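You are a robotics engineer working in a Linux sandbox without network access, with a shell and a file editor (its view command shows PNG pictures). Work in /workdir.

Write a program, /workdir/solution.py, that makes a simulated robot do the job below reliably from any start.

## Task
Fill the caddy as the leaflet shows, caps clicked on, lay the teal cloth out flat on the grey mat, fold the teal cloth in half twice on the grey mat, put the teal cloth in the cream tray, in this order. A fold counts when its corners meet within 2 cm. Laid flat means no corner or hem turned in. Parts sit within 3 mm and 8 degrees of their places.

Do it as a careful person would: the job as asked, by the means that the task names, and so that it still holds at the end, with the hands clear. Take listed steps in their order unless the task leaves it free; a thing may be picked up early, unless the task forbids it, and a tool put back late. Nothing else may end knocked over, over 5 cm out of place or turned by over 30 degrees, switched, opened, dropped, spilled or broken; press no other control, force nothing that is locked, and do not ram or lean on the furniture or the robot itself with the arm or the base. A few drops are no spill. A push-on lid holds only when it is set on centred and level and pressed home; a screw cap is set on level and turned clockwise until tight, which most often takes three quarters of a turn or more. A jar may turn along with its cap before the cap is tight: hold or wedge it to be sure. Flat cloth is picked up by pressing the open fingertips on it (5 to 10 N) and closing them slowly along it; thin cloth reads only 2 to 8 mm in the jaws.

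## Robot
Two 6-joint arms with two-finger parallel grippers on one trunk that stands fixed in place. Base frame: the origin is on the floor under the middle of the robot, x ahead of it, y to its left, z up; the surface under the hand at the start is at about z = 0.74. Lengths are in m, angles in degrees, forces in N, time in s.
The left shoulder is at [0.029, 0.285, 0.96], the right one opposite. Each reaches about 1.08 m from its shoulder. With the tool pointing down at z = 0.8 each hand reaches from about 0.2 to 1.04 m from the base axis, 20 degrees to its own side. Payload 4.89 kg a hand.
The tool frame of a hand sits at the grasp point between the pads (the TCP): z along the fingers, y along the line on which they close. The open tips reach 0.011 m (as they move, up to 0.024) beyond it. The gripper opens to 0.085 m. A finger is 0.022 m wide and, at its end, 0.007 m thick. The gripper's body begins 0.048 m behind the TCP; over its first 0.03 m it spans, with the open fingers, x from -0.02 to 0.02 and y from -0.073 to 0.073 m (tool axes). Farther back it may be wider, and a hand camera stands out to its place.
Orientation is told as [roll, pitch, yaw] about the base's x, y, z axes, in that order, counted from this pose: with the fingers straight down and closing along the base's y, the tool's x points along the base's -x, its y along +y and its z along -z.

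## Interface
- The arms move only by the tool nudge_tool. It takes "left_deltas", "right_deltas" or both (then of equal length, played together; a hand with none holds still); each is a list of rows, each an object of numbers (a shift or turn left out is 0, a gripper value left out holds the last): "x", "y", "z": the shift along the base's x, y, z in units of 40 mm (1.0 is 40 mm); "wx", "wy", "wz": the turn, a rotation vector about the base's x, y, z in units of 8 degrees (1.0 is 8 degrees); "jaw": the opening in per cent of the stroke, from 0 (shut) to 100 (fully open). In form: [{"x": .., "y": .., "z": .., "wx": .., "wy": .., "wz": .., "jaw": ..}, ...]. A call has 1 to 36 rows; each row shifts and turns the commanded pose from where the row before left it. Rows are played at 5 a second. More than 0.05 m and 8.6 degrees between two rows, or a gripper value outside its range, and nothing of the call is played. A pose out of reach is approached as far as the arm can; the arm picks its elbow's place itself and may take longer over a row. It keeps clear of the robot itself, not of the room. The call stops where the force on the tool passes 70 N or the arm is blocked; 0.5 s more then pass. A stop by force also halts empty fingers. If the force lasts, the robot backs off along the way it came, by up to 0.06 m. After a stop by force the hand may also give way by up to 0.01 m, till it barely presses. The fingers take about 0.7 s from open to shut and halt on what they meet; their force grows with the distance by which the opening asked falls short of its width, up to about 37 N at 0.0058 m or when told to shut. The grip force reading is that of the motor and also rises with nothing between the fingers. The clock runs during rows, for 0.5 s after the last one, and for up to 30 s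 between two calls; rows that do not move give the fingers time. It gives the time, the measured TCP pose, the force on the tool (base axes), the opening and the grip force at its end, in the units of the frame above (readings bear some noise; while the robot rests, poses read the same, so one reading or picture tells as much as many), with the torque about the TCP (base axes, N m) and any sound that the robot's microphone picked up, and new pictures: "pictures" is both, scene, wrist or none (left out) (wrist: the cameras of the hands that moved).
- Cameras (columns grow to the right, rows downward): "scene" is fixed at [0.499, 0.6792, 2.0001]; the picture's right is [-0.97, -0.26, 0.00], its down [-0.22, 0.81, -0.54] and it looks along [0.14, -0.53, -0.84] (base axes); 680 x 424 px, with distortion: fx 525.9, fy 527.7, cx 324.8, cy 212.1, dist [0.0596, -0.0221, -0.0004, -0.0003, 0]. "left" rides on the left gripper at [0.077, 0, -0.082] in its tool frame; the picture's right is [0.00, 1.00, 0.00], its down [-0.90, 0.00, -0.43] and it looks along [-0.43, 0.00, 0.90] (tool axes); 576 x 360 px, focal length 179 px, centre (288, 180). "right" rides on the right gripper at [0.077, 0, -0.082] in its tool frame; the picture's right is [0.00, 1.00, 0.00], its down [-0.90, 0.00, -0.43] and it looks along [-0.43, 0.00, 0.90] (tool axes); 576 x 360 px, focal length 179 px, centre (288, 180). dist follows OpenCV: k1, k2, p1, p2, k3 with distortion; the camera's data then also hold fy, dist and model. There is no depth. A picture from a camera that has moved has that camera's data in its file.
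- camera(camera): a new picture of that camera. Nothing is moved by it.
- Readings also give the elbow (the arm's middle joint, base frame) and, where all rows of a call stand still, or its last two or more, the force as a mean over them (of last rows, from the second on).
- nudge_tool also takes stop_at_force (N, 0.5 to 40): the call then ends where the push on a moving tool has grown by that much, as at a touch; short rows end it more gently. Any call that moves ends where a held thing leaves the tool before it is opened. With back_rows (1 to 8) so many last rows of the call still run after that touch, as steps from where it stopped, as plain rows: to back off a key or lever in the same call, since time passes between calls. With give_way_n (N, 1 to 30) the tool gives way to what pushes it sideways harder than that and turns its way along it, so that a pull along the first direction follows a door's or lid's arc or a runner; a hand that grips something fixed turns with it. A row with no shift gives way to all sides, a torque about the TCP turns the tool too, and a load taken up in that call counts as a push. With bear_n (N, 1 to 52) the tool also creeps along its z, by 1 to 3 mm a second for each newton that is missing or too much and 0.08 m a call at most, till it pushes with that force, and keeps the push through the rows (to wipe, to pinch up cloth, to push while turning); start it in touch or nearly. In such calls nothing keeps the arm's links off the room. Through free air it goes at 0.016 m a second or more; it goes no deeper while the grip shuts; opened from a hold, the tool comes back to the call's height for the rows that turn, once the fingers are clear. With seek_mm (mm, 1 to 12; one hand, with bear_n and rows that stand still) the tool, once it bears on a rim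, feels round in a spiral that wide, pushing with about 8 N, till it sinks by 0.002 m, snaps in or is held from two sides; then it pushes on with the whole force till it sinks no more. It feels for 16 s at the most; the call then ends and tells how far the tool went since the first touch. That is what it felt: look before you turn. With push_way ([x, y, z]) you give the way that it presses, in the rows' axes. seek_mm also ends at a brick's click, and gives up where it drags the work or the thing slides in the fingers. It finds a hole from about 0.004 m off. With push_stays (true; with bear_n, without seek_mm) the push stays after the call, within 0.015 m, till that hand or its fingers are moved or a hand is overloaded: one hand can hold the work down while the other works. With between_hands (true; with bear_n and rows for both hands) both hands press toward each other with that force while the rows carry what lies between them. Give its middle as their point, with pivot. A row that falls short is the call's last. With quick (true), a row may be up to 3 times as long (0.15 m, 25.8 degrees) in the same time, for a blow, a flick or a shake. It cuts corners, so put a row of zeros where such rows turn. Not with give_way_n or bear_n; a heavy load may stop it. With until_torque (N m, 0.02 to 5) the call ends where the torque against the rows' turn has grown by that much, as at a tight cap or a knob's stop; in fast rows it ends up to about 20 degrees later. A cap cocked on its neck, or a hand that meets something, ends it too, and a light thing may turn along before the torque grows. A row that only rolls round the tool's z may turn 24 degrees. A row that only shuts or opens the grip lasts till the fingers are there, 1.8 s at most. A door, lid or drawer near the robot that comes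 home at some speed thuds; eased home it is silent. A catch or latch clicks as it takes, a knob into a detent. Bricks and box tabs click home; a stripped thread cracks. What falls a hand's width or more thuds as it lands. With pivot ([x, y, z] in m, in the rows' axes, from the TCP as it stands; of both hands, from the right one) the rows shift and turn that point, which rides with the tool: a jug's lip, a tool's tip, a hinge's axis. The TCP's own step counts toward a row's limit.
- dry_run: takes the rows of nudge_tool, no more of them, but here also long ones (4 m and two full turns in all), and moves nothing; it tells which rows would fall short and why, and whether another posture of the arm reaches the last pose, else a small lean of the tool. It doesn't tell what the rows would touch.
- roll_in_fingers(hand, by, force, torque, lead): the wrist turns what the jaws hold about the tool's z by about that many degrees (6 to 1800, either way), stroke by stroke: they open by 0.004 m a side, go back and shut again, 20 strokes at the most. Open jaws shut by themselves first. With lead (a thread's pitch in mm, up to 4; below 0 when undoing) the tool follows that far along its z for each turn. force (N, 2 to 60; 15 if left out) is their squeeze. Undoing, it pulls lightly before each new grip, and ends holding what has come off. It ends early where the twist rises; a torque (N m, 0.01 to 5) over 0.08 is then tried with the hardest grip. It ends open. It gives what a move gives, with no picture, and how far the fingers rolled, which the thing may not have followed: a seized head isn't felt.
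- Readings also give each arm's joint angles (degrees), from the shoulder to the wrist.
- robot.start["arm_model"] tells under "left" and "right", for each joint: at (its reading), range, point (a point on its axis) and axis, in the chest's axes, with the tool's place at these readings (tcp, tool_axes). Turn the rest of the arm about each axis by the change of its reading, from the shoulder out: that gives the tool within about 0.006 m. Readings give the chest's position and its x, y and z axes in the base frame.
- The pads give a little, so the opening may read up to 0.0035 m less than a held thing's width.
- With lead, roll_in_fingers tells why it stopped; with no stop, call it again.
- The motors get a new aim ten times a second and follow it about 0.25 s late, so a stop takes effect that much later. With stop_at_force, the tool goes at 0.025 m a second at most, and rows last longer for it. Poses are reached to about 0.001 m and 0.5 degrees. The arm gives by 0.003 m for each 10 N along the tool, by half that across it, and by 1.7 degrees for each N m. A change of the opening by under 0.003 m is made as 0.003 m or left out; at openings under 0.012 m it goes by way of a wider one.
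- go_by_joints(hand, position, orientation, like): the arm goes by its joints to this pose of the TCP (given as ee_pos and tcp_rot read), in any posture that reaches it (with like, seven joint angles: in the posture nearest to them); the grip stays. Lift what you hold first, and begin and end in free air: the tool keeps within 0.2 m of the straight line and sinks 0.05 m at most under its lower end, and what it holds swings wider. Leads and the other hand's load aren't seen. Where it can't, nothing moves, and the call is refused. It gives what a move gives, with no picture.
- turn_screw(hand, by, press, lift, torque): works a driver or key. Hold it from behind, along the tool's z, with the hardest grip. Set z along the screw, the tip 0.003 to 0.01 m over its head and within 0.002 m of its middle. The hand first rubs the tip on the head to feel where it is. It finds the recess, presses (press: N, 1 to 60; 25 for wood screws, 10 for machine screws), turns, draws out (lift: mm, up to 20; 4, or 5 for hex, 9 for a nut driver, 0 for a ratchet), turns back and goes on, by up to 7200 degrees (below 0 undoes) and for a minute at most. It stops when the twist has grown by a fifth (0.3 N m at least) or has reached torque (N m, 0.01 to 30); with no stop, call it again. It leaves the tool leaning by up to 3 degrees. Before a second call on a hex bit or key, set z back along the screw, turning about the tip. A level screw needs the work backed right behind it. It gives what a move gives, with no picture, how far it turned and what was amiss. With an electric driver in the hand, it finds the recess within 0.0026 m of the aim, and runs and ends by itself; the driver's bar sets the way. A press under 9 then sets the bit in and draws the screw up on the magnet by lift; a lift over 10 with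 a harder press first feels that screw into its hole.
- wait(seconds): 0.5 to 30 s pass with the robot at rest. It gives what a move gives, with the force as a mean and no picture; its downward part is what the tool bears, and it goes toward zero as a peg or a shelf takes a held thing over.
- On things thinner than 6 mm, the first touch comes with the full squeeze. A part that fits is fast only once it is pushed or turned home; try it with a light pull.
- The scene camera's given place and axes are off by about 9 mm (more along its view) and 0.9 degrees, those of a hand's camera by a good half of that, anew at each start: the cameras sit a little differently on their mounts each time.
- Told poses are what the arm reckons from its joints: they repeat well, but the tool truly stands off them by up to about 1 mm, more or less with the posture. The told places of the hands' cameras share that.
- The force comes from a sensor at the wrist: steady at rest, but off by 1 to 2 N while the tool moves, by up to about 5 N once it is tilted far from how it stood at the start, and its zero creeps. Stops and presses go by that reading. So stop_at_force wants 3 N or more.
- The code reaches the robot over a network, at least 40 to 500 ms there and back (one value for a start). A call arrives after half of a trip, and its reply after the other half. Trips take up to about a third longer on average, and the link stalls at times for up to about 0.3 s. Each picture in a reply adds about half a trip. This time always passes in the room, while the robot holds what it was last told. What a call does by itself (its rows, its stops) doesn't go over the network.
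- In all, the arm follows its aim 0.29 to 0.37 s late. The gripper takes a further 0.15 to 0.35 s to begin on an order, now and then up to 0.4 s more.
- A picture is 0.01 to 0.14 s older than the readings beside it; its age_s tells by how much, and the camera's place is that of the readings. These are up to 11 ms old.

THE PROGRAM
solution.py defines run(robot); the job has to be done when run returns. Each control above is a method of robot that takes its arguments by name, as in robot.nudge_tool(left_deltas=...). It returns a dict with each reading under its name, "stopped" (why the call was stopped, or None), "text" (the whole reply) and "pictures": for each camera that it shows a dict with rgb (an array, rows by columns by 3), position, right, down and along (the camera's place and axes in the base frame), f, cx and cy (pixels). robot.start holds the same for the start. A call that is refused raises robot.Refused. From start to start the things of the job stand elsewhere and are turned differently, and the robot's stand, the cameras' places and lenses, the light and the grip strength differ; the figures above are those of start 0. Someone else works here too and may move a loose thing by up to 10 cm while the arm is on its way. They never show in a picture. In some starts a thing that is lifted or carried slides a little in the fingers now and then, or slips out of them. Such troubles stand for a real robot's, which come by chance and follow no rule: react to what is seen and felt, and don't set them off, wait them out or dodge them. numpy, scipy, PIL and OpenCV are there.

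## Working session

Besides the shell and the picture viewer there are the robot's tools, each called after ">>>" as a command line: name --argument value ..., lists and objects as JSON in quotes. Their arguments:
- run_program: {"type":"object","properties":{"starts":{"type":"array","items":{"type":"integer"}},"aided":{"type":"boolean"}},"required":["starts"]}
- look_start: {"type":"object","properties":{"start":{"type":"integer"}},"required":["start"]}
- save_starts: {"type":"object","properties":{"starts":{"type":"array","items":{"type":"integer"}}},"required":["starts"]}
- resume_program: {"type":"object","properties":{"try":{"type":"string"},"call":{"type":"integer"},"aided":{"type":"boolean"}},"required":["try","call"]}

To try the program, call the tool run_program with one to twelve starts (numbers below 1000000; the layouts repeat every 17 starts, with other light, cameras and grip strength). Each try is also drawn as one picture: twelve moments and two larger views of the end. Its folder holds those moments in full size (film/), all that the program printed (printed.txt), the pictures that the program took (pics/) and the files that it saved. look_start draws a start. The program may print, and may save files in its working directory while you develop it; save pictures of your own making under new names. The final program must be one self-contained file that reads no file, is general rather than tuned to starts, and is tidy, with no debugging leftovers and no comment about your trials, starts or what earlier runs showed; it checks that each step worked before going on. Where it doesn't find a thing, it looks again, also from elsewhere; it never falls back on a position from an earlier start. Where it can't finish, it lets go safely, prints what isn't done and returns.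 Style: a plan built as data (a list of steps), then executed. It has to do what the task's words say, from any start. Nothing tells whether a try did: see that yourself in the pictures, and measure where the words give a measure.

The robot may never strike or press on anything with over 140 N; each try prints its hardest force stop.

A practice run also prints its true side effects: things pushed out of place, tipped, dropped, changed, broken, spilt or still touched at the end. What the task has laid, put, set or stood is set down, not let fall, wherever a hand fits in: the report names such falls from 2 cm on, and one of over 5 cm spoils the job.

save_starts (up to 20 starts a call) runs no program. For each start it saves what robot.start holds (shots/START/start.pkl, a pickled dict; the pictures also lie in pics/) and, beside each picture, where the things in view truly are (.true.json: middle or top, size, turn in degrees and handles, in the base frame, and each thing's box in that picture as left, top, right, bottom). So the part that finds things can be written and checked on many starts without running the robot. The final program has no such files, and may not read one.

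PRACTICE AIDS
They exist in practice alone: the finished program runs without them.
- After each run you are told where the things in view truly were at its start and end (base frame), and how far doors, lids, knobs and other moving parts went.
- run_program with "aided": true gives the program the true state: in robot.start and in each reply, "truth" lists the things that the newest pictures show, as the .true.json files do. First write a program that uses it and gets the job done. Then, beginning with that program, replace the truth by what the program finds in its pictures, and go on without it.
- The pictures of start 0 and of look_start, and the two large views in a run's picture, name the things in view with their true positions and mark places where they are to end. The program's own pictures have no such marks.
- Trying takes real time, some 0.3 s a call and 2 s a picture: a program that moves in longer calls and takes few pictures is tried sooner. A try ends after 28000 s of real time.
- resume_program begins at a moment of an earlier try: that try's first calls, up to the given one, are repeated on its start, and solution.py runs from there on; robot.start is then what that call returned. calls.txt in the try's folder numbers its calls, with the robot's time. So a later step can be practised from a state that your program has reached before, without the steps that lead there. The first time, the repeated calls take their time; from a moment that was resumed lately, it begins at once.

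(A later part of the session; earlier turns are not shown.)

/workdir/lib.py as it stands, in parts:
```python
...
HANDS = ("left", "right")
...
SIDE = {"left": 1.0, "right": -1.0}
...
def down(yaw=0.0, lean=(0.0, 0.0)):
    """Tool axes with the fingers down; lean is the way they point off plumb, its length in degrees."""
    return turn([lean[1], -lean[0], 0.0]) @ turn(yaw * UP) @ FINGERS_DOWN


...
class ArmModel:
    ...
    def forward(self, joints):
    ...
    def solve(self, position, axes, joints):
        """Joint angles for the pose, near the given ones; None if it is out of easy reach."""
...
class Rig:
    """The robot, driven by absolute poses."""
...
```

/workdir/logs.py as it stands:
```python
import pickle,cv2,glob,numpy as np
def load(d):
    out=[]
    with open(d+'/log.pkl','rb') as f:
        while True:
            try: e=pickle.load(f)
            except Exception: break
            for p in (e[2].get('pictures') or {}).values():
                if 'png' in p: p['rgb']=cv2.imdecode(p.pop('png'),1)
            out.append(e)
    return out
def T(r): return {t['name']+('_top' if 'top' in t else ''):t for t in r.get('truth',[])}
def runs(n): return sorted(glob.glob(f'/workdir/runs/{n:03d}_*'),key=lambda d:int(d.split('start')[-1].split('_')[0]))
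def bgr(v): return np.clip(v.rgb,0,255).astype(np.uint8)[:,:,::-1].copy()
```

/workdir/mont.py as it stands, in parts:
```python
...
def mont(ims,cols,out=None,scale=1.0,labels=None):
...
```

>>> run_program --starts '[0,4,7,15,16,1]' --aided true

```text
start 0: the program ran to its end; ended at 158 s after 76 calls; force stops 0; side effects: sc cloth is still touched; picture: runs/008_start0/film.png
truly, at the start (base frame, m): screen spray bottle middle [0.654, -0.381, 0.782], turned 124.0 degrees; alcohol bottle middle [0.73, -0.501, 0.777], turned -164.0 degrees; lens polish bottle middle [0.801, -0.609, 0.773], turned 133.0 degrees; swab tube middle [0.616, -0.477, 0.767], turned 176.0 degrees; air blower middle [0.594, -0.42, 0.781], turned 178.0 degrees; lens brush middle [0.623, -0.571, 0.775], turned 166.0 degrees; cleaning putty pot middle [0.713, -0.299, 0.761], turned -2.0 degrees; blue bottle cap middle [0.676, -0.571, 0.75], turned -111.0 degrees; red bottle cap middle [0.653, -0.274, 0.75], turned -124.0 degrees; green bottle cap middle [0.721, -0.375, 0.75], turned 146.0 degrees; teal cloth middle [0.644, 0.278, 0.756], its own corners [[0.587, 0.367, 0.769], [0.637, 0.315, 0.741], [0.737, 0.243, 0.741], [0.649, 0.371, 0.741]], 27% lying open; grey mat top [0.783, -0.035, 0.742], turned -90.0 degrees; cream tray top [0.931, 0.306, 0.744], turned -95.0 degrees; cleaning caddy middle [0.866, -0.375, 0.75], turned -90.0 degrees; cream tray middle [0.931, 0.306, 0.751], turned -95.0 degrees
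truly, at the end (base frame, m): screen spray bottle middle [0.654, -0.381, 0.782], turned 124.0 degrees; alcohol bottle middle [0.73, -0.501, 0.777], turned -164.0 degrees; lens polish bottle middle [0.801, -0.609, 0.773], turned 133.0 degrees; swab tube middle [0.616, -0.477, 0.767], turned 176.0 degrees; air blower middle [0.594, -0.42, 0.781], turned 178.0 degrees; lens brush middle [0.623, -0.571, 0.775], turned 166.0 degrees; cleaning putty pot middle [0.716, -0.3, 0.761], turned -2.0 degrees; blue bottle cap middle [0.676, -0.571, 0.75], turned -111.0 degrees; red bottle cap middle [0.653, -0.274, 0.75], turned -124.0 degrees; green bottle cap middle [0.721, -0.375, 0.75], turned 146.0 degrees; teal cloth middle [0.632, -0.016, 0.752], its own corners [[0.604, -0.214, 0.744], [0.689, -0.049, 0.743], [0.605, 0.094, 0.743], [0.764, -0.008, 0.743]], 37% lying open; grey mat top [0.783, -0.035, 0.742], turned -90.0 degrees; cream tray top [0.931, 0.306, 0.744], turned -95.0 degrees; leaflet middle [1.093, -0.217, 0.873], turned -102.0 degrees; cleaning caddy middle [0.866, -0.375, 0.75], turned -90.0 degrees; cream tray middle [0.931, 0.306, 0.751], turned -95.0 degrees
real 406

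start 4: the program ran to its end; ended at 149 s after 76 calls; force stops 0; side effects: sc cloth is still touched; picture: runs/008_start4/film.png
truly, at the start (base frame, m): screen spray bottle middle [0.605, -0.544, 0.782], turned -16.0 degrees; alcohol bottle middle [0.644, -0.381, 0.777], turned 86.0 degrees; lens polish bottle middle [0.634, -0.453, 0.773], turned 63.0 degrees; swab tube middle [0.633, -0.329, 0.767], turned 48.0 degrees; air blower middle [0.554, -0.341, 0.781], turned 177.0 degrees; lens brush middle [0.701, -0.356, 0.775], turned -13.0 degrees; cleaning putty pot middle [0.706, -0.259, 0.761], turned 42.0 degrees; blue bottle cap middle [0.798, -0.48, 0.75], turned -111.0 degrees; red bottle cap middle [0.539, -0.264, 0.75], turned -1.0 degrees; green bottle cap middle [0.638, -0.216, 0.75], turned 46.0 degrees; teal cloth middle [0.581, 0.279, 0.766], its own corners [[0.528, 0.359, 0.77], [0.591, 0.319, 0.741], [0.659, 0.253, 0.744], [0.553, 0.342, 0.765]], 18% lying open; grey mat top [0.733, 0.015, 0.742], turned -90.0 degrees; cream tray top [0.863, 0.361, 0.744], turned -89.0 degrees; cleaning caddy middle [0.816, -0.325, 0.75], turned -90.0 degrees; cream tray middle [0.863, 0.361, 0.751], turned -89.0 degrees
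truly, at the end (base frame, m): screen spray bottle middle [0.605, -0.544, 0.782], turned -16.0 degrees; alcohol bottle middle [0.644, -0.381, 0.777], turned 86.0 degrees; swab tube middle [0.633, -0.329, 0.767], turned 48.0 degrees; air blower middle [0.554, -0.341, 0.781], turned 177.0 degrees; lens brush middle [0.701, -0.356, 0.775], turned -13.0 degrees; cleaning putty pot middle [0.706, -0.259, 0.761], turned 42.0 degrees; blue bottle cap middle [0.798, -0.48, 0.75], turned -111.0 degrees; red bottle cap middle [0.539, -0.264, 0.75], turned -1.0 degrees; teal cloth middle [0.591, 0.009, 0.747], its own corners [[0.738, 0.054, 0.743], [0.574, -0.145, 0.743], [0.685, -0.051, 0.743], [0.556, 0.191, 0.749]], 54% lying open; grey mat top [0.733, 0.015, 0.742], turned -90.0 degrees; cream tray top [0.863, 0.361, 0.744], turned -89.0 degrees; leaflet middle [1.028, -0.243, 0.873], turned -98.0 degrees; cleaning caddy middle [0.816, -0.325, 0.75], turned -90.0 degrees; cream tray middle [0.863, 0.361, 0.751], turned -89.0 degrees
real 395

start 7: the program ran to its end; ended at 158 s after 75 calls; force stops 1, the hardest at 97 N; side effects: sc cloth is still touched; picture: runs/008_start7/film.png
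truly, at the start (base frame, m): screen spray bottle middle [0.615, -0.355, 0.782], turned -11.0 degrees; alcohol bottle middle [0.666, -0.18, 0.777], turned 173.0 degrees; lens polish bottle middle [0.626, -0.241, 0.773], turned 179.0 degrees; swab tube middle [0.533, -0.264, 0.767], turned -130.0 degrees; air blower middle [0.706, -0.242, 0.781], turned 11.0 degrees; lens brush middle [0.672, -0.407, 0.775], turned -35.0 degrees; cleaning putty pot middle [0.598, -0.175, 0.761], turned -55.0 degrees; blue bottle cap middle [0.645, -0.292, 0.75], turned -116.0 degrees; red bottle cap middle [0.551, -0.386, 0.75], turned -134.0 degrees; green bottle cap middle [0.707, -0.36, 0.75], turned 160.0 degrees; teal cloth middle [0.618, 0.364, 0.759], its own corners [[0.577, 0.454, 0.775], [0.615, 0.402, 0.741], [0.693, 0.324, 0.741], [0.624, 0.435, 0.76]], 24% lying open; grey mat top [0.733, 0.065, 0.742], turned -90.0 degrees; cream tray top [0.875, 0.391, 0.744], turned -86.0 degrees; cleaning caddy middle [0.816, -0.275, 0.75], turned -90.0 degrees; cream tray middle [0.875, 0.391, 0.751], turned -86.0 degrees
truly, at the end (base frame, m): screen spray bottle middle [0.615, -0.355, 0.782], turned -11.0 degrees; alcohol bottle middle [0.669, -0.167, 0.777], turned 169.0 degrees; lens polish bottle middle [0.626, -0.241, 0.773], turned 179.0 degrees; swab tube middle [0.533, -0.264, 0.767], turned -130.0 degrees; air blower middle [0.706, -0.242, 0.781], turned 11.0 degrees; cleaning putty pot middle [0.598, -0.175, 0.761], turned -55.0 degrees; blue bottle cap middle [0.645, -0.292, 0.75], turned -116.0 degrees; red bottle cap middle [0.551, -0.386, 0.75], turned -134.0 degrees; green bottle cap middle [0.707, -0.36, 0.75], turned 160.0 degrees; teal cloth middle [0.596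, 0.069, 0.746], its own corners [[0.567, 0.223, 0.756], [0.692, 0.046, 0.744], [0.572, -0.134, 0.748], [0.747, 0.09, 0.744]], 54% lying open; grey mat top [0.733, 0.065, 0.742], turned -90.0 degrees; cream tray top [0.875, 0.391, 0.744], turned -86.0 degrees; leaflet middle [1.044, -0.098, 0.873], turned -100.0 degrees; cleaning caddy middle [0.816, -0.275, 0.75], turned -90.0 degrees; cream tray middle [0.875, 0.391, 0.751], turned -86.0 degrees
real 386

start 15: the program ran to its end; ended at 127 s after 75 calls; force stops 1, the hardest at 70 N; side effects: sc cloth is still touched; picture: runs/008_start15/film.png
truly, at the start (base frame, m): screen spray bottle middle [0.516, -0.259, 0.782], turned 153.0 degrees; alcohol bottle middle [0.475, -0.084, 0.777], turned 68.0 degrees; lens polish bottle middle [0.594, -0.261, 0.773], turned -44.0 degrees; swab tube middle [0.649, -0.192, 0.767], turned 93.0 degrees; air blower middle [0.717, -0.451, 0.781], turned -179.0 degrees; lens brush middle [0.558, -0.411, 0.775], turned -10.0 degrees; cleaning putty pot middle [0.575, -0.472, 0.761], turned 35.0 degrees; blue bottle cap middle [0.666, -0.3, 0.75], turned 0.0 degrees; red bottle cap middle [0.572, -0.205, 0.75], turned -3.0 degrees; green bottle cap middle [0.584, -0.161, 0.75], turned -105.0 degrees; teal cloth middle [0.571, 0.354, 0.757], its own corners [[0.522, 0.441, 0.771], [0.561, 0.385, 0.741], [0.692, 0.29, 0.747], [0.561, 0.447, 0.745]], 28% lying open; grey mat top [0.683, 0.065, 0.742], turned -90.0 degrees; cream tray top [0.846, 0.428, 0.744], turned -86.0 degrees; cleaning caddy middle [0.766, -0.275, 0.75], turned -90.0 degrees; cream tray middle [0.846, 0.428, 0.751], turned -86.0 degrees
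truly, at the end (base frame, m): screen spray bottle middle [0.516, -0.259, 0.782], turned 153.0 degrees; alcohol bottle middle [0.475, -0.084, 0.777], turned 68.0 degrees; lens polish bottle middle [0.594, -0.261, 0.773], turned -44.0 degrees; swab tube middle [0.649, -0.192, 0.767], turned 93.0 degrees; air blower middle [0.717, -0.451, 0.781], turned -179.0 degrees; blue bottle cap middle [0.666, -0.3, 0.75], turned 0.0 degrees; red bottle cap middle [0.572, -0.205, 0.75], turned -3.0 degrees; green bottle cap middle [0.584, -0.161, 0.75], turned -105.0 degrees; teal cloth middle [0.535, 0.068, 0.753], its own corners [[0.494, -0.081, 0.754], [0.685, 0.092, 0.746], [0.527, 0.138, 0.767], [0.52, 0.005, 0.755]], 39% lying open; grey mat top [0.683, 0.065, 0.742], turned -90.0 degrees; cream tray top [0.846, 0.428, 0.744], turned -86.0 degrees; leaflet middle [1.011, -0.029, 0.873], turned -93.0 degrees; cleaning caddy middle [0.766, -0.275, 0.75], turned -90.0 degrees; cream tray middle [0.846, 0.428, 0.751], turned -86.0 degrees
real 284

start 16: the program ran to its end; ended at 186 s after 101 calls; force stops 2, the hardest at 70 N; side effects: sc cloth is still touched; picture: runs/008_start16/film.png
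truly, at the start (base frame, m): screen spray bottle middle [0.4, -0.202, 0.782], turned 111.0 degrees; alcohol bottle middle [0.39, -0.542, 0.777], turned 146.0 degrees; lens polish bottle middle [0.33, -0.411, 0.773], turned -72.0 degrees; swab tube middle [0.537, -0.507, 0.767], turned 158.0 degrees; air blower middle [0.447, -0.273, 0.781], turned 55.0 degrees; lens brush middle [0.607, -0.514, 0.775], turned -146.0 degrees; cleaning putty pot middle [0.455, -0.348, 0.761], turned -37.0 degrees; blue bottle cap middle [0.315, -0.317, 0.75], turned 83.0 degrees; red bottle cap middle [0.287, -0.209, 0.75], turned -22.0 degrees; green bottle cap middle [0.336, -0.254, 0.75], turned -61.0 degrees; teal cloth middle [0.345, 0.333, 0.761], its own corners [[0.3, 0.419, 0.748], [0.362, 0.371, 0.741], [0.435, 0.283, 0.745], [0.291, 0.372, 0.749]], 20% lying open; grey mat top [0.483, 0.015, 0.742], turned -90.0 degrees; cream tray top [0.646, 0.337, 0.744], turned -107.0 degrees; cleaning caddy middle [0.566, -0.325, 0.75], turned -90.0 degrees; cream tray middle [0.646, 0.337, 0.751], turned -107.0 degrees; leaflet middle [0.808, -0.093, 0.873], turned -87.0 degrees
truly, at the end (base frame, m): screen spray bottle middle [0.4, -0.193, 0.782], turned 111.0 degrees; lens polish bottle middle [0.33, -0.411, 0.773], turned -72.0 degrees; air blower middle [0.447, -0.273, 0.781], turned 55.0 degrees; lens brush middle [0.607, -0.514, 0.775], turned -146.0 degrees; cleaning putty pot middle [0.455, -0.348, 0.761], turned -37.0 degrees; blue bottle cap middle [0.315, -0.317, 0.75], turned 83.0 degrees; red bottle cap middle [0.287, -0.209, 0.75], turned -22.0 degrees; green bottle cap middle [0.336, -0.254, 0.75], turned -61.0 degrees; teal cloth middle [0.352, 0.21, 0.758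], its own corners [[0.352, 0.261, 0.741], [0.347, 0.188, 0.743], [0.445, 0.144, 0.748], [0.341, 0.297, 0.743]], 22% lying open; grey mat top [0.483, 0.015, 0.742], turned -90.0 degrees; cream tray top [0.646, 0.337, 0.744], turned -107.0 degrees; leaflet middle [0.808, -0.093, 0.873], turned -87.0 degrees; cleaning caddy middle [0.566, -0.325, 0.75], turned -90.0 degrees; cream tray middle [0.646, 0.337, 0.751], turned -107.0 degrees
real 429

start 1: the program ran to its end; ended at 194 s after 99 calls; force stops 0; side effects: sc cloth is still touched; picture: runs/008_start1/film.png
truly, at the start (base frame, m): screen spray bottle middle [0.72, -0.309, 0.782], turned -141.0 degrees; alcohol bottle middle [0.753, -0.386, 0.777], turned 63.0 degrees; lens polish bottle middle [0.852, -0.617, 0.773], turned -88.0 degrees; swab tube middle [0.757, -0.55, 0.767], turned -73.0 degrees; air blower middle [0.771, -0.476, 0.781], turned 168.0 degrees; lens brush middle [0.827, -0.538, 0.775], turned 104.0 degrees; cleaning putty pot middle [0.82, -0.338, 0.761], turned -85.0 degrees; blue bottle cap middle [0.784, -0.614, 0.75], turned -25.0 degrees; red bottle cap middle [0.69, -0.569, 0.75], turned -149.0 degrees; green bottle cap middle [0.668, -0.312, 0.75], turned 175.0 degrees; teal cloth middle [0.767, 0.227, 0.765], its own corners [[0.713, 0.309, 0.766], [0.773, 0.249, 0.741], [0.869, 0.161, 0.745], [0.732, 0.287, 0.782]], 20% lying open; grey mat top [0.883, -0.085, 0.742], turned -90.0 degrees; cream tray top [1.049, 0.277, 0.744], turned -102.0 degrees
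truly, at the end (base frame, m): screen spray bottle middle [0.72, -0.309, 0.782], turned -141.0 degrees; alcohol bottle middle [0.753, -0.386, 0.777], turned 63.0 degrees; lens polish bottle middle [0.852, -0.617, 0.773], turned -88.0 degrees; swab tube middle [0.757, -0.55, 0.767], turned -73.0 degrees; lens brush middle [0.827, -0.538, 0.775], turned 104.0 degrees; cleaning putty pot middle [0.82, -0.338, 0.761], turned -85.0 degrees; blue bottle cap middle [0.784, -0.614, 0.75], turned -25.0 degrees; red bottle cap middle [0.69, -0.569, 0.75], turned -149.0 degrees; green bottle cap middle [0.668, -0.312, 0.75], turned 175.0 degrees; teal cloth middle [0.777, 0.104, 0.757], its own corners [[0.812, 0.128, 0.741], [0.881, 0.17, 0.748], [0.891, 0.079, 0.747], [0.759, 0.166, 0.741]], 25% lying open; grey mat top [0.883, -0.085, 0.742], turned -90.0 degrees; cream tray top [1.049, 0.277, 0.744], turned -102.0 degrees; leaflet middle [1.208, -0.147, 0.873], turned -88.0 degrees; cleaning caddy middle [0.966, -0.425, 0.75], turned -90.0 degrees; cream tray middle [1.049, 0.277, 0.751], turned -102.0 degrees
real 459
```

```bash
cd /workdir && cat > sheet.py <<'E'
import sys,glob,logs
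from mont import mont
import cv2,numpy as np
# sheet.py RUN pattern cols scale [starts]
n=int(sys.argv[1]); pat=sys.argv[2]; cols=int(sys.argv[3]); sc=float(sys.argv[4]); only=sys.argv[5:]
ims=[];lab=[]
for d in logs.runs(n):
    s=d.split('start')[-1]
    if only and s not in only: continue
    fs=sorted(f for p in pat.split(',') for f in glob.glob(d+'/[0-9][0-9][0-9][0-9]_'+p+'.png'))
    for f in fs: ims.append(f); lab.append(s+' '+f.split('/')[-1][:-4].lstrip('0'))
    while len(ims)%cols and len(sys.argv)>0 and not pat.endswith('+'): ims.append(np.zeros((10,10,3),np.uint8)); lab.append('')
mont(ims,cols,'v/a.png',sc,lab)
E
python3 sheet.py 8 '*' 5 0.75
```

```text
(no output)
```

View /workdir/v/a.png

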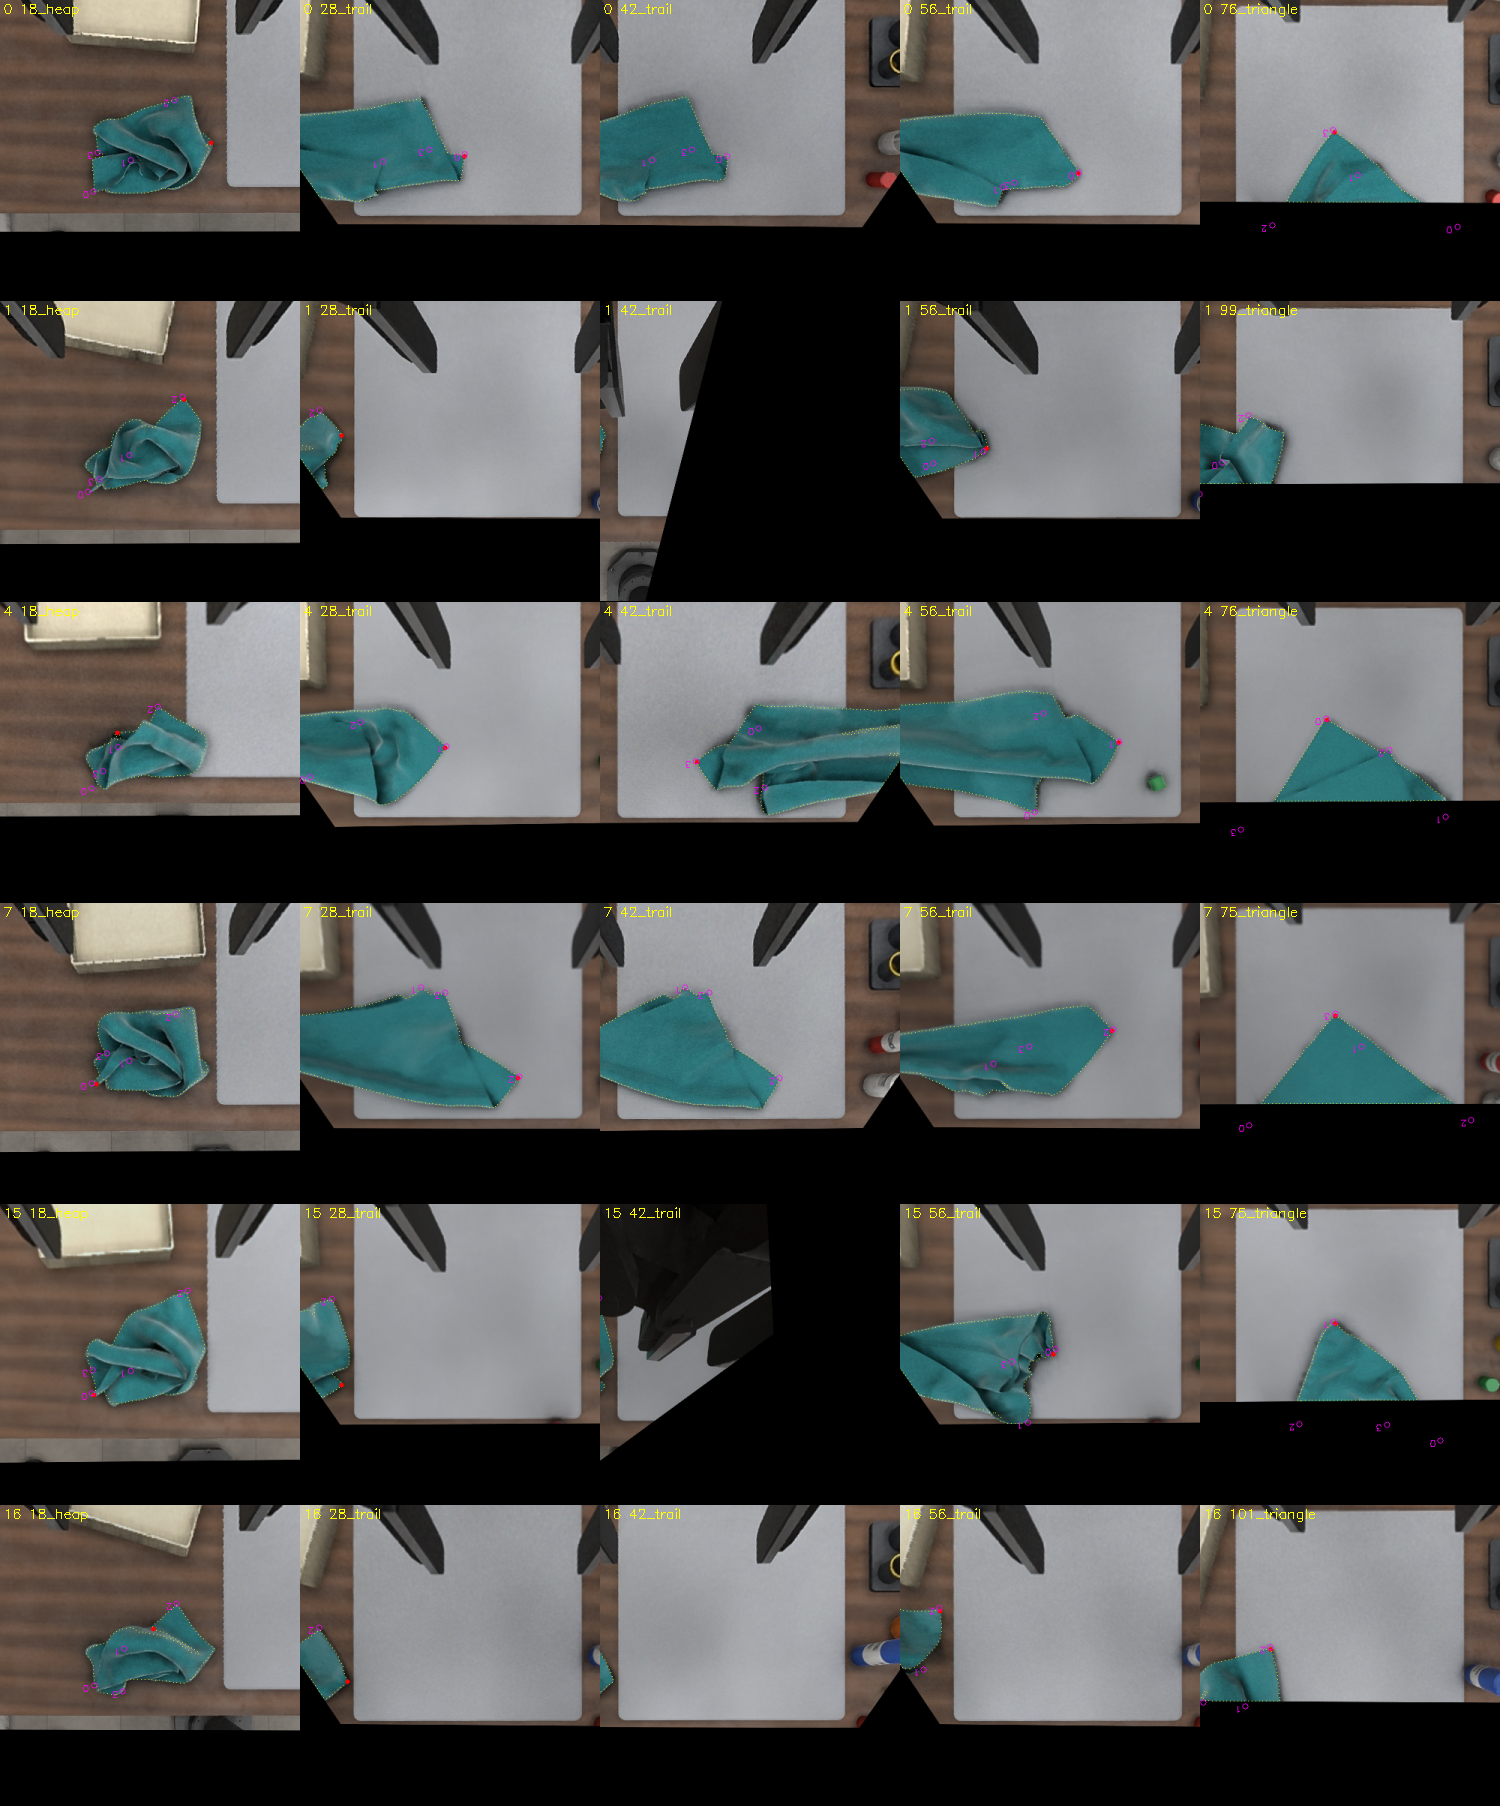

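```bash
cd /workdir && for s in 0 7; do echo == $s; grep -v "^      cloth" runs/008_start$s/log.txt | sed -n '19,48p' | cut -c1-200; done; for s in 7 15 16; do echo == $s;  grep -E "stopped" runs/008_start$s/log.txt | grep -v "changed by as much" | cut -c1-330; done
```

```text
== 0
18  camer look_from<look_over left 
# 18 Tip(xy=array([0.6654, 0.182 ]), inward=array([-0.2537,  0.9673]), angle=107.09016320634765, hems=[array([0.6272, 0.7788]), array([-0.9288,  0.3707])])
19 20.9 nudge pinch  L [0.6604, 0.1997, 0.8219] [0.1, -0.1, 14.5] F[0.7, -0.1, 0.2] g0.0339 0.0 
20 22.4 nudge pinch  L [0.6606, 0.1995, 0.779] [0.1, -0.1, 14.5] F[0.1, 0.0, 0.1] g0.0339 0.1 
21 24.0 nudge pinch  L [0.6608, 0.1998, 0.7673] [0.2, -0.1, 14.5] F[0.2, 0.8, 2.9] g0.0339 0.6 stopped in row 6 (left hand): the force on the tool changed by as much as was asked; the commanded pose n
22 33.5 nudge pinch<_run_code  L [0.6612, 0.1994, 0.7678] [-0.2, -0.1, 14.6] F[1.08, 0.72, 6.59] g0.0043 8.5 
23 35.0 nudge pinch  L [0.6609, 0.1999, 0.7762] [-0.2, 0.0, 14.5] F[0.67, 0.09, -0.11] g0.0032 4.5 
# 23 gap 0.0032
24 39.5 nudge trail  L [0.6956, -0.1502, 1.1939] [-16.9, -11.0, 16.3] F[1.43, -0.08, 0.06] g0.0032 3.1 
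25  camer trail<_run_code scene 
26 44.8 nudge trail  L [0.7026, 0.2254, 0.8661] [0.1, 0.1, 14.2] F[0.4, 0.0, 0.3] g0.0032 4.2 
27 47.5 nudge look_from<look_over  R [0.7418, -0.1049, 0.9003] [-0.2, 0.0, 0.1] F[-0.2, 0.1, -0.1] g0.0853 0.1 
28  camer look_from<look_over right 
# 28 tip Tip(xy=array([ 0.6902, -0.0299]), inward=array([-0.5912,  0.8065]), angle=89.40855681019669, hems=[array([0.1472, 0.9891]), array([-0.9875,  0.1574])]) 0.27447841858084826
29 49.6 nudge pinch  R [0.6791, -0.0154, 0.8225] [0.0, 0.0, 36.3] F[0.0, -0.1, 0.3] g0.0336 0.1 
30 51.1 nudge pinch  R [0.6797, -0.0159, 0.7789] [0.0, 0.0, 36.2] F[-0.3, 0.2, 0.2] g0.0336 0.1 
31 52.9 nudge pinch  R [0.6805, -0.0157, 0.7674] [0.1, 0.0, 36.2] F[0.0, 0.2, 1.8] g0.0336 0.0 stopped in row 6 (right hand): the force on the tool changed by as much as was asked; the commanded pose 
32 61.4 nudge pinch<_run_code  R [0.6796, -0.0149, 0.7678] [0.5, -0.2, 36.3] F[-1.86, 1.66, 6.87] g0.0 1.3 
33 62.4 nudge pinch  R [0.6796, -0.016, 0.7759] [0.4, -0.1, 36.3] F[-0.3, -0.13, 0.17] g0.0 0.1 stopped in row 4 (right hand): the held thing left the tool; the commanded pose is now the measured one
# 33 gap 0.0
34 63.9 nudge put_down  L [0.7029, 0.2248, 0.7804] [0.3, 0.1, 14.2] F[0.5, -0.2, 0.6] g0.0032 3.1 
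35 65.4 nudge set_gap<release  L [0.7029, 0.2249, 0.7806] [0.3, 0.1, 14.2] F[0.61, -0.15, 0.53] g0.04 0.1 
36 66.9 nudge release<put_down  L [0.7024, 0.2249, 0.8609] [0.3, 0.1, 14.2] F[0.4, 0.4, -0.6] g0.04 0.2 
37 69.1 nudge put_down  L [0.6114, 0.3448, 1.0001] [-0.3, 0.0, 0.2] F[0.7, 0.0, -0.5] g0.0853 0.0 
38 72.8 nudge trail  R [0.6979, 0.0815, 1.1947] [0.3, -10.1, 36.2] F[-0.93, 0.1, 0.59] g0.0 0.1 
39  camer trail<_run_code scene 
40 78.0 nudge trail  R [0.7019, -0.2956, 0.8651] [0.1, -0.3, 36.3] F[-0.2, 0.2, 0.3] g0.0 0.0 
41 80.7 nudge look_from<look_over  L [0.7417, 0.0351, 0.8998] [0.0, 0.2, -0.3] F[0.5, 0.0, -0.4] g0.0853 0.0 
42  camer look_from<look_over left 
# 42 tip Tip(xy=array([0.6928, 0.2562]), inward=array([ 0.9877, -0.1563]), angle=36.660013120337815, hems=[array([ 0.8884, -0.459 ]), array([0.9868, 0.1622])]) 0.5604175615551598
== 7
18  camer look_from<look_over left 
# 18 Tip(xy=array([0.5765, 0.4573]), inward=array([ 0.4505, -0.8928]), angle=89.89686656127287, hems=[array([-0.3118, -0.9501]), array([ 0.9496, -0.3136])])
19 23.2 nudge pinch  L [0.5847, 0.4416, 0.8229] [0.0, 0.1, 27.2] F[0.2, -0.4, 1.2] g0.0341 0.1 
20 24.8 nudge pinch  L [0.5846, 0.4409, 0.7787] [0.1, 0.1, 27.1] F[0.1, 0.1, 1.2] g0.0341 0.1 
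21 26.5 nudge pinch  L [0.5853, 0.4414, 0.768] [0.0, 0.1, 27.1] F[-0.2, -0.9, 2.4] g0.0341 0.3 stopped in row 5 (left hand): the force on the tool changed by as much as was asked; the commanded pose n
22 35.4 nudge pinch<_run_code  L [0.5854, 0.4415, 0.7683] [-0.1, -0.2, 27.0] F[-0.14, -0.51, 6.84] g0.0081 17.5 
23 37.0 nudge pinch  L [0.5851, 0.4413, 0.7781] [-0.1, -0.2, 27.0] F[-0.16, 0.33, -0.24] g0.0081 17.5 
# 23 gap 0.0081
24 42.4 nudge trail  L [0.6517, -0.0542, 1.1963] [0.1, 0.1, 27.0] F[-0.57, -0.21, 1.0] g0.0081 17.5 
25  camer trail<_run_code scene 
26 47.8 nudge trail  L [0.6526, 0.3251, 0.8649] [0.0, 0.1, 27.0] F[0.1, -0.5, 0.7] g0.0081 17.3 
27 50.6 nudge look_from<look_over  R [0.6926, -0.0033, 0.8997] [-0.1, 0.2, -0.1] F[-0.4, 0.4, 0.0] g0.0853 0.1 
28  camer look_from<look_over right 
# 28 tip Tip(xy=array([ 0.6103, -0.0179]), inward=array([-0.1735,  0.9848]), angle=88.78010873887428, hems=[array([0.565 , 0.8251]), array([-0.8129,  0.5824])]) 0.3596062324728469
29 53.1 nudge pinch  R [0.6078, -0.0001, 0.8228] [0.1, 0.0, 9.9] F[-0.3, 0.2, -0.2] g0.0341 0.0 
30 54.7 nudge pinch  R [0.6061, -0.0002, 0.7792] [0.1, 0.0, 9.9] F[-0.4, 0.0, 0.5] g0.0341 0.1 
31 56.4 nudge pinch  R [0.6075, -0.0008, 0.7665] [0.1, 0.0, 9.9] F[-0.6, 0.3, 0.9] g0.0341 0.0 stopped in row 5 (right hand): the force on the tool changed by as much as was asked; the commanded pose 
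32 60.6 nudge pinch<_run_code  R [0.6075, 0.0008, 0.7669] [0.3, 0.1, 10.0] F[-1.39, 1.15, 6.83] g0.0 28.3 
33 61.6 nudge pinch  R [0.6071, -0.0006, 0.776] [0.1, 0.2, 10.0] F[-0.34, 0.17, 0.05] g0.0 28.4 stopped in row 4 (right hand): the held thing left the tool; the commanded pose is now the measured one
# 33 gap 0.0
34 63.2 nudge put_down  L [0.6528, 0.3252, 0.7806] [0.1, 0.2, 27.0] F[0.0, 1.0, 0.8] g0.0081 17.0 
35 64.8 nudge set_gap<release  L [0.6527, 0.3252, 0.7807] [0.1, 0.1, 27.0] F[0.15, 0.56, 0.96] g0.04 0.0 
36 66.3 nudge release<put_down  L [0.6526, 0.3252, 0.8618] [0.1, 0.1, 27.0] F[0.1, -0.2, -0.2] g0.04 0.1 
37 68.7 nudge put_down  L [0.5614, 0.4457, 0.9988] [-0.1, 0.0, 0.0] F[0.6, -0.1, 0.4] g0.0853 0.0 
38 72.6 nudge trail  R [0.6479, 0.1812, 1.1949] [9.0, -12.1, 8.9] F[-0.09, -1.1, 0.41] g0.0 28.1 
39  camer trail<_run_code scene 
40 78.0 nudge trail  R [0.6529, -0.1944, 0.8664] [0.1, -0.1, 10.2] F[-0.5, 0.3, -0.1] g0.0 27.9 
41 80.9 nudge look_from<look_over  L [0.6921, 0.1357, 0.9] [0.0, -0.1, 0.1] F[0.4, 0.2, 0.7] g0.0853 0.0 
42  camer look_from<look_over left 
# 42 tip Tip(xy=array([0.6531, 0.365 ]), inward=array([-0.0526, -0.9986]), angle=55.78972509756859, hems=[array([-0.5137, -0.858 ]), array([ 0.4208, -0.9072])]) 0.5681788869644988
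== 7
33 61.6 nudge pinch  R [0.6071, -0.0006, 0.776] [0.1, 0.2, 10.0] F[-0.34, 0.17, 0.05] g0.0 28.4 stopped in row 4 (right hand): the held thing left the tool; the commanded pose is now the measured one
48 100.3 nudge put_down  R [0.6562, -0.1939, 0.825] [0.1, -1.8, 10.3] F[-2.4, -0.4, 11.1] g0.0 28.2 stops so far: 1, the hardest at 97 N | stopped in row 4 (right hand): the force on the tool passed its limit at 97 N (the readings are from after the stop); the commanded pose is now the me
== 15
40 61.1 nudge trail  R [0.5687, 0.2309, 0.9099] [-6.1, 0.7, -7.1] F[-1.3, -1.3, -4.8] g0.0332 0.1 right hand out of reach, approached as far as the arm can: row 3 (row 3: the arm would meet the other arm; short by 0.02 m and 1.0 degrees) | hardest press of base, trunk or arm so far: 50 N | stops so far: 1, the hardest at 70 N | 
43 63.4 nudge pinch  L [0.6188, 0.3312, 0.8715] [-0.1, 0.0, 26.7] F[0.1, -0.5, 0.4] g0.0343 0.1 the left forearm leant on something, up to 114 N | hardest press of base, trunk or arm so far: 104 N | stops so far: 2, the hardest at 70 N | stopped in row 4 (right hand): the arm was blocked (hand on the other arm); the commanded po
== 16
33 56.1 nudge pinch  R [0.3714, 0.1932, 0.8845] [3.6, 0.8, -15.5] F[-23.66, -35.89, 21.27] g0.0 0.0 stops so far: 1, the hardest at 70 N | stopped in row 4 (right hand): the force on the tool passed its limit at 70 N (the readings are from after the stop); the commanded pose is now the me
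36 60.9 nudge release<put_down  L [0.4056, 0.2784, 0.7991] [-1.5, 0.8, 11.1] F[1.3, 0.0, -1.8] g0.04 0.1 stops so far: 2, the hardest at 70 N | stopped in row 3 (right hand): the force on the tool passed its limit at 70 N (the readings are from after the stop); the commanded pose is now the me
```

```bash
cd /workdir && python3 - <<'E'
import logs,numpy as np
for d in logs.runs(8):
    L=logs.load(d)
    for i,(n,k,r) in enumerate(L):
        if k.get('bear_n'):
            h='left' if 'left_deltas' in k else 'right'
            print(d[-7:],i,h,'dt',round(r['time']-L[i-1][2]['time'],1),[(L[j][2].get(h+'_finger_gap'),L[j][2].get(h+'_grasp_force')) for j in range(i,min(i+3,len(L)))], r[h+'_ee_pos'][2], [l[:110] for l in r['text'].split('\n') if not l.startswith(('time','left_','right_','chest','left joints','right joints','taken','stops so','hardest'))])
E
grep -E "stretch|# [0-9]+ w " runs/008_start{0,4,7}/log.txt | cut -c1-120; python3 -c "
import logs
L=logs.load('runs/008_start0'); print(L[22][2]['text']); print(L[22][2].keys())"
```

```text
_start0 22 left dt 9.5 [(0.0043, 8.5), (0.0032, 4.5), (0.0032, 3.1)] 0.7678 []
_start0 32 right dt 8.5 [(0.0, 1.3), (0.0, 0.1), (0.0, 0.0)] 0.7678 []
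_start0 46 left dt 8.9 [(0.0061, 17.3), (0.0043, 37.2), (0.0043, 36.8)] 0.7671 []
_start0 60 right dt 9.6 [(0.0041, 7.3), (0.0023, 37.0), (0.0023, 36.9)] 0.7669 []
_start1 22 left dt 9.5 [(0.0, 34.2), (0.0, 34.7), (0.0, 35.1)] 0.7652 []
_start1 32 right dt 2.3 [(0.0288, 0.3), (0.0288, 0.0), (0.0288, 0.0)] 0.8781 ["right hand out of reach, approached as far as the arm can: row 4 (row 4: the arm would meet the robot's body; "]
_start1 46 left dt 9.7 [(0.0071, 11.4), (0.0025, 42.5), (0.0025, 43.0)] 0.769 []
_start1 60 right dt 1.1 [(0.0344, 0.1), (0.0344, 0.0), (0.0344, 0.0)] 0.8654 ["right hand out of reach, approached as far as the arm can: row 1 (row 1: the arm would meet the robot's body; "]
_start4 22 left dt 8.4 [(0.0064, 7.5), (0.0041, 23.2), (0.0041, 24.2)] 0.771 []
_start4 32 right dt 4.1 [(0.0023, 23.3), (0.0023, 23.7), (0.0023, 23.8)] 0.7675 []
_start4 46 left dt 9.5 [(0.0023, 12.6), (0.0023, 12.8), (0.0023, 11.8)] 0.7676 []
_start4 60 right dt 3.8 [(0.002, 24.5), (0.002, 24.1), (0.002, 23.5)] 0.7682 []
_start7 22 left dt 8.9 [(0.0081, 17.5), (0.0081, 17.5), (0.0081, 17.5)] 0.7683 []
_start7 32 right dt 4.2 [(0.0, 28.3), (0.0, 28.4), (0.0, 28.4)] 0.7669 []
_start7 46 left dt 9.7 [(0.0068, 10.8), (0.0028, 34.9), (0.0028, 34.8)] 0.7678 []
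_start7 60 right dt 9.5 [(0.0028, 3.4), (0.0025, 35.2), (0.0025, 34.6)] 0.7666 []
start15 22 left dt 8.7 [(0.0009, 1.6), (0.0004, 0.0), (0.0004, 0.1)] 0.7672 []
start15 32 right dt 0.8 [(0.0341, 0.0), (0.0341, 0.0), (0.0304, 0.1)] 0.8648 ["right hand out of reach, approached as far as the arm can: row 1 (row 1: the arm would meet the robot's body; "]
start15 46 left dt 5.2 [(0.002, 27.9), (0.002, 28.2), (0.002, 27.8)] 0.7655 []
start15 60 right dt 4.3 [(0.0033, 28.7), (0.0033, 28.3), (0.0033, 27.7)] 0.7692 []
start16 22 left dt 4.4 [(0.0, 31.4), (0.0, 30.7), (0.0, 31.5)] 0.7663 []
start16 32 right dt 4.4 [(0.0, 31.1), (0.0, 0.0), (0.0, 0.1)] 0.8787 []
start16 46 left dt 8.6 [(0.0056, 7.2), (0.002, 39.1), (0.002, 38.5)] 0.7702 []
start16 60 right dt 4.6 [(0.0, 29.2), (0.0, 30.3), (0.0, 29.4)] 0.8668 ["right hand out of reach, approached as far as the arm can: row 11 (row 11: the arm would meet the robot's body"]
runs/008_start0/log.txt:# 61 w 0.2541220376118529
runs/008_start0/log.txt:# 63 stretch 0.23412203761185293 0.22000000000000003 0.0043 0.0023
runs/008_start0/log.txt:# 64 stretch 0.24412203761185294 0.41000000000000003 0.0043 0.0023
runs/008_start0/log.txt:# 65 stretch 0.2541220376118529 0.9099999999999999 0.0043 0.0023
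runs/008_start0/log.txt:# 66 stretch 0.26412203761185293 1.72 0.0043 0.0023
runs/008_start0/log.txt:# 67 stretch 0.27412203761185294 2.57 0.0043 0.0023
runs/008_start0/log.txt:# 68 stretch 0.28412203761185295 4.76 0.0043 0.0023
runs/008_start4/log.txt:# 61 w 0.32233501206043386
runs/008_start4/log.txt:# 63 stretch 0.30233501206043384 0.45 0.0023 0.002
runs/008_start4/log.txt:# 64 stretch 0.31233501206043385 0.8400000000000001 0.0023 0.002
runs/008_start4/log.txt:# 65 stretch 0.32233501206043386 0.5 0.0023 0.002
runs/008_start4/log.txt:# 66 stretch 0.33233501206043387 1.1199999999999999 0.0023 0.002
runs/008_start4/log.txt:# 67 stretch 0.3423350120604339 2.15 0.0023 0.002
runs/008_start4/log.txt:# 68 stretch 0.3523350120604339 3.56 0.0023 0.002
runs/008_start7/log.txt:# 61 w 0.30515559965368483
runs/008_start7/log.txt:# 63 stretch 0.2851555996536848 0.51 0.0028 0.0025
runs/008_start7/log.txt:# 64 stretch 0.2951555996536848 0.7 0.0028 0.0025
runs/008_start7/log.txt:# 65 stretch 0.30515559965368483 1.23 0.0028 0.0025
runs/008_start7/log.txt:# 66 stretch 0.31515559965368484 2.17 0.0028 0.0025
runs/008_start7/log.txt:# 67 stretch 0.32515559965368485 3.45 0.0028 0.0025
time: 33.5
left_ee_pos: [0.6612, 0.1994, 0.7678]
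left_tcp_rot: [-0.2, -0.1, 14.6]
left_contact_force: [1.7, 0.4, 6.6]
left_mean force: [1.08, 0.72, 6.59]
left_moment: [0.05, 0.14, 0.03]
left_finger_gap: 0.0043
left_grasp_force: 8.5
left_joint angles: [8.0, 37.6, 0.0, 99.6, 137.4, 89.8, 22.6]
left_elbow: [0.316, 0.377, 1.297]
right_ee_pos: [0.6124, -0.4151, 1.0]
right_tcp_rot: [-0.1, -0.1, 0.1]
right_contact_force: [-0.2, 0.4, 0.1]
right_mean force: [-0.18, 0.4, 0.05]
right_moment: [-0.05, -0.02, 0.02]
right_finger_gap: 0.0853
right_grasp_force: 0.1
right_joint angles: [-13.5, 9.3, 0.0, 101.2, 110.6, 90.1, -13.5]
right_elbow: [0.128, -0.4289, 1.3789]
left joints allow a turn about the tool's z of: [190.0, -150.0]
chest position: [-0.0002, -0.0, 0.9599]
chest axes: [[1.0, 0.0, 0.0001], [0.0, 1.0, 0.0], [-0.0001, 0.0, 1.0]]
dict_keys(['stopped', 'text', 'time', 'left_ee_pos', 'left_tcp_rot', 'left_contact_force', 'left_mean force', 'left_moment', 'left_finger_gap', 'left_grasp_force', 'left_joint angles', 'left_elbow', 'right_ee_pos', 'right_tcp_rot', 'right_contact_force', 'right_mean force', 'right_moment', 'right_finger_gap', 'right_grasp_force', 'right_joint angles', 'right_elbow', "left joints allow a turn about the tool's z of", 'chest position', 'chest axes', 'truth', 'pictures'])
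```

```bash
cd /workdir && python3 - <<'E'
from lib import *
import logs
np.set_printoptions(precision=3,suppress=True)
L=logs.load('runs/008_start7'); S=L[0][2]
class R: start=S
rig=Rig(R)
for h in HANDS:
    m=rig.models[h]
    q=m.solve(np.array([.7,.12*SIDE[h],.77]),down(0),m.zero)
    t,_,ax,pt=m.forward(q); print(h,q,t); print(np.c_[pt,ax]); print(m.range.T)
E
python3 mont.py v/a.png 3 0.8 runs/008_start7/film/{08,09,10}*.png runs/008_start16/film/{03,04,05}*.png; grep -v "^      cloth" runs/008_start16/log.txt | sed -n '31,38p' | cut -c1-170
```

```text
left [ 14.195  43.987  86.332 130.311  89.994  14.19 ] [0.7  0.12 0.77]
[[ 0.06   0.42   0.96   0.     0.    -1.   ]
 [ 0.026  0.286  0.96   0.245  0.969  0.   ]
 [ 0.344  0.341  1.266  0.245  0.969  0.   ]
 [ 0.634  0.268  1.012 -0.245 -0.969  0.   ]
 [ 0.603  0.145  1.012  0.969 -0.245 -0.   ]
 [ 0.7    0.12   0.912 -0.     0.     1.   ]]
[[-170.  -95.    2.  -66. -170. -175.]
 [ 170.  112.  164.  273.  170.  175.]]
right [ 14.17   43.963  86.366 130.335  90.     14.173] [ 0.7  -0.12  0.77]
[[ 0.06  -0.42   0.96   0.     0.     1.   ]
 [ 0.026 -0.286  0.96  -0.245  0.97   0.   ]
 [ 0.344 -0.341  1.266 -0.245  0.97  -0.   ]
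 [ 0.634 -0.268  1.012  0.245 -0.97   0.   ]
 [ 0.603 -0.145  1.012 -0.97  -0.245 -0.   ]
 [ 0.7   -0.12   0.912  0.     0.    -1.   ]]
[[-170.  -95.    2.  -66. -170. -175.]
 [ 170.  112.  164.  273.  170.  175.]]
28  camer look_from<look_over right 
# 28 tip Tip(xy=array([0.3578, 0.2148]), inward=array([0.2796, 0.9601]), angle=108.4218409674289, hems=[array([0.9423, 0.3347]), array([-0.6153,  0.7883])]) 0.12390375730
29 48.6 nudge pinch  R [0.377, 0.18, 0.8687] [5.9, 1.5, -17.0] F[6.0, -59.9, 10.0] g0.0317 0.0 right hand out of reach, approached as far as the arm can: row 8 (row 8: th
30 49.5 nudge pinch  R [0.3764, 0.18, 0.8679] [5.8, 1.7, -17.2] F[6.9, -59.6, 11.1] g0.0317 0.1 right hand out of reach, approached as far as the arm can: row 1 (row 1: t
31 50.5 nudge pinch  R [0.3763, 0.18, 0.8679] [5.8, 1.7, -17.2] F[6.7, -59.8, 11.3] g0.0317 0.1 right hand out of reach, approached as far as the arm can: row 1 (row 1: t
32 54.9 nudge pinch<_run_code  R [0.3774, 0.1841, 0.8787] [4.4, 1.2, -16.5] F[6.35, -54.31, 9.9] g0.0 31.1 
33 56.1 nudge pinch  R [0.3714, 0.1932, 0.8845] [3.6, 0.8, -15.5] F[-23.66, -35.89, 21.27] g0.0 0.0 stops so far: 1, the hardest at 70 N | stopped in row 4 (right hand): 
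# 33 gap 0.0
```

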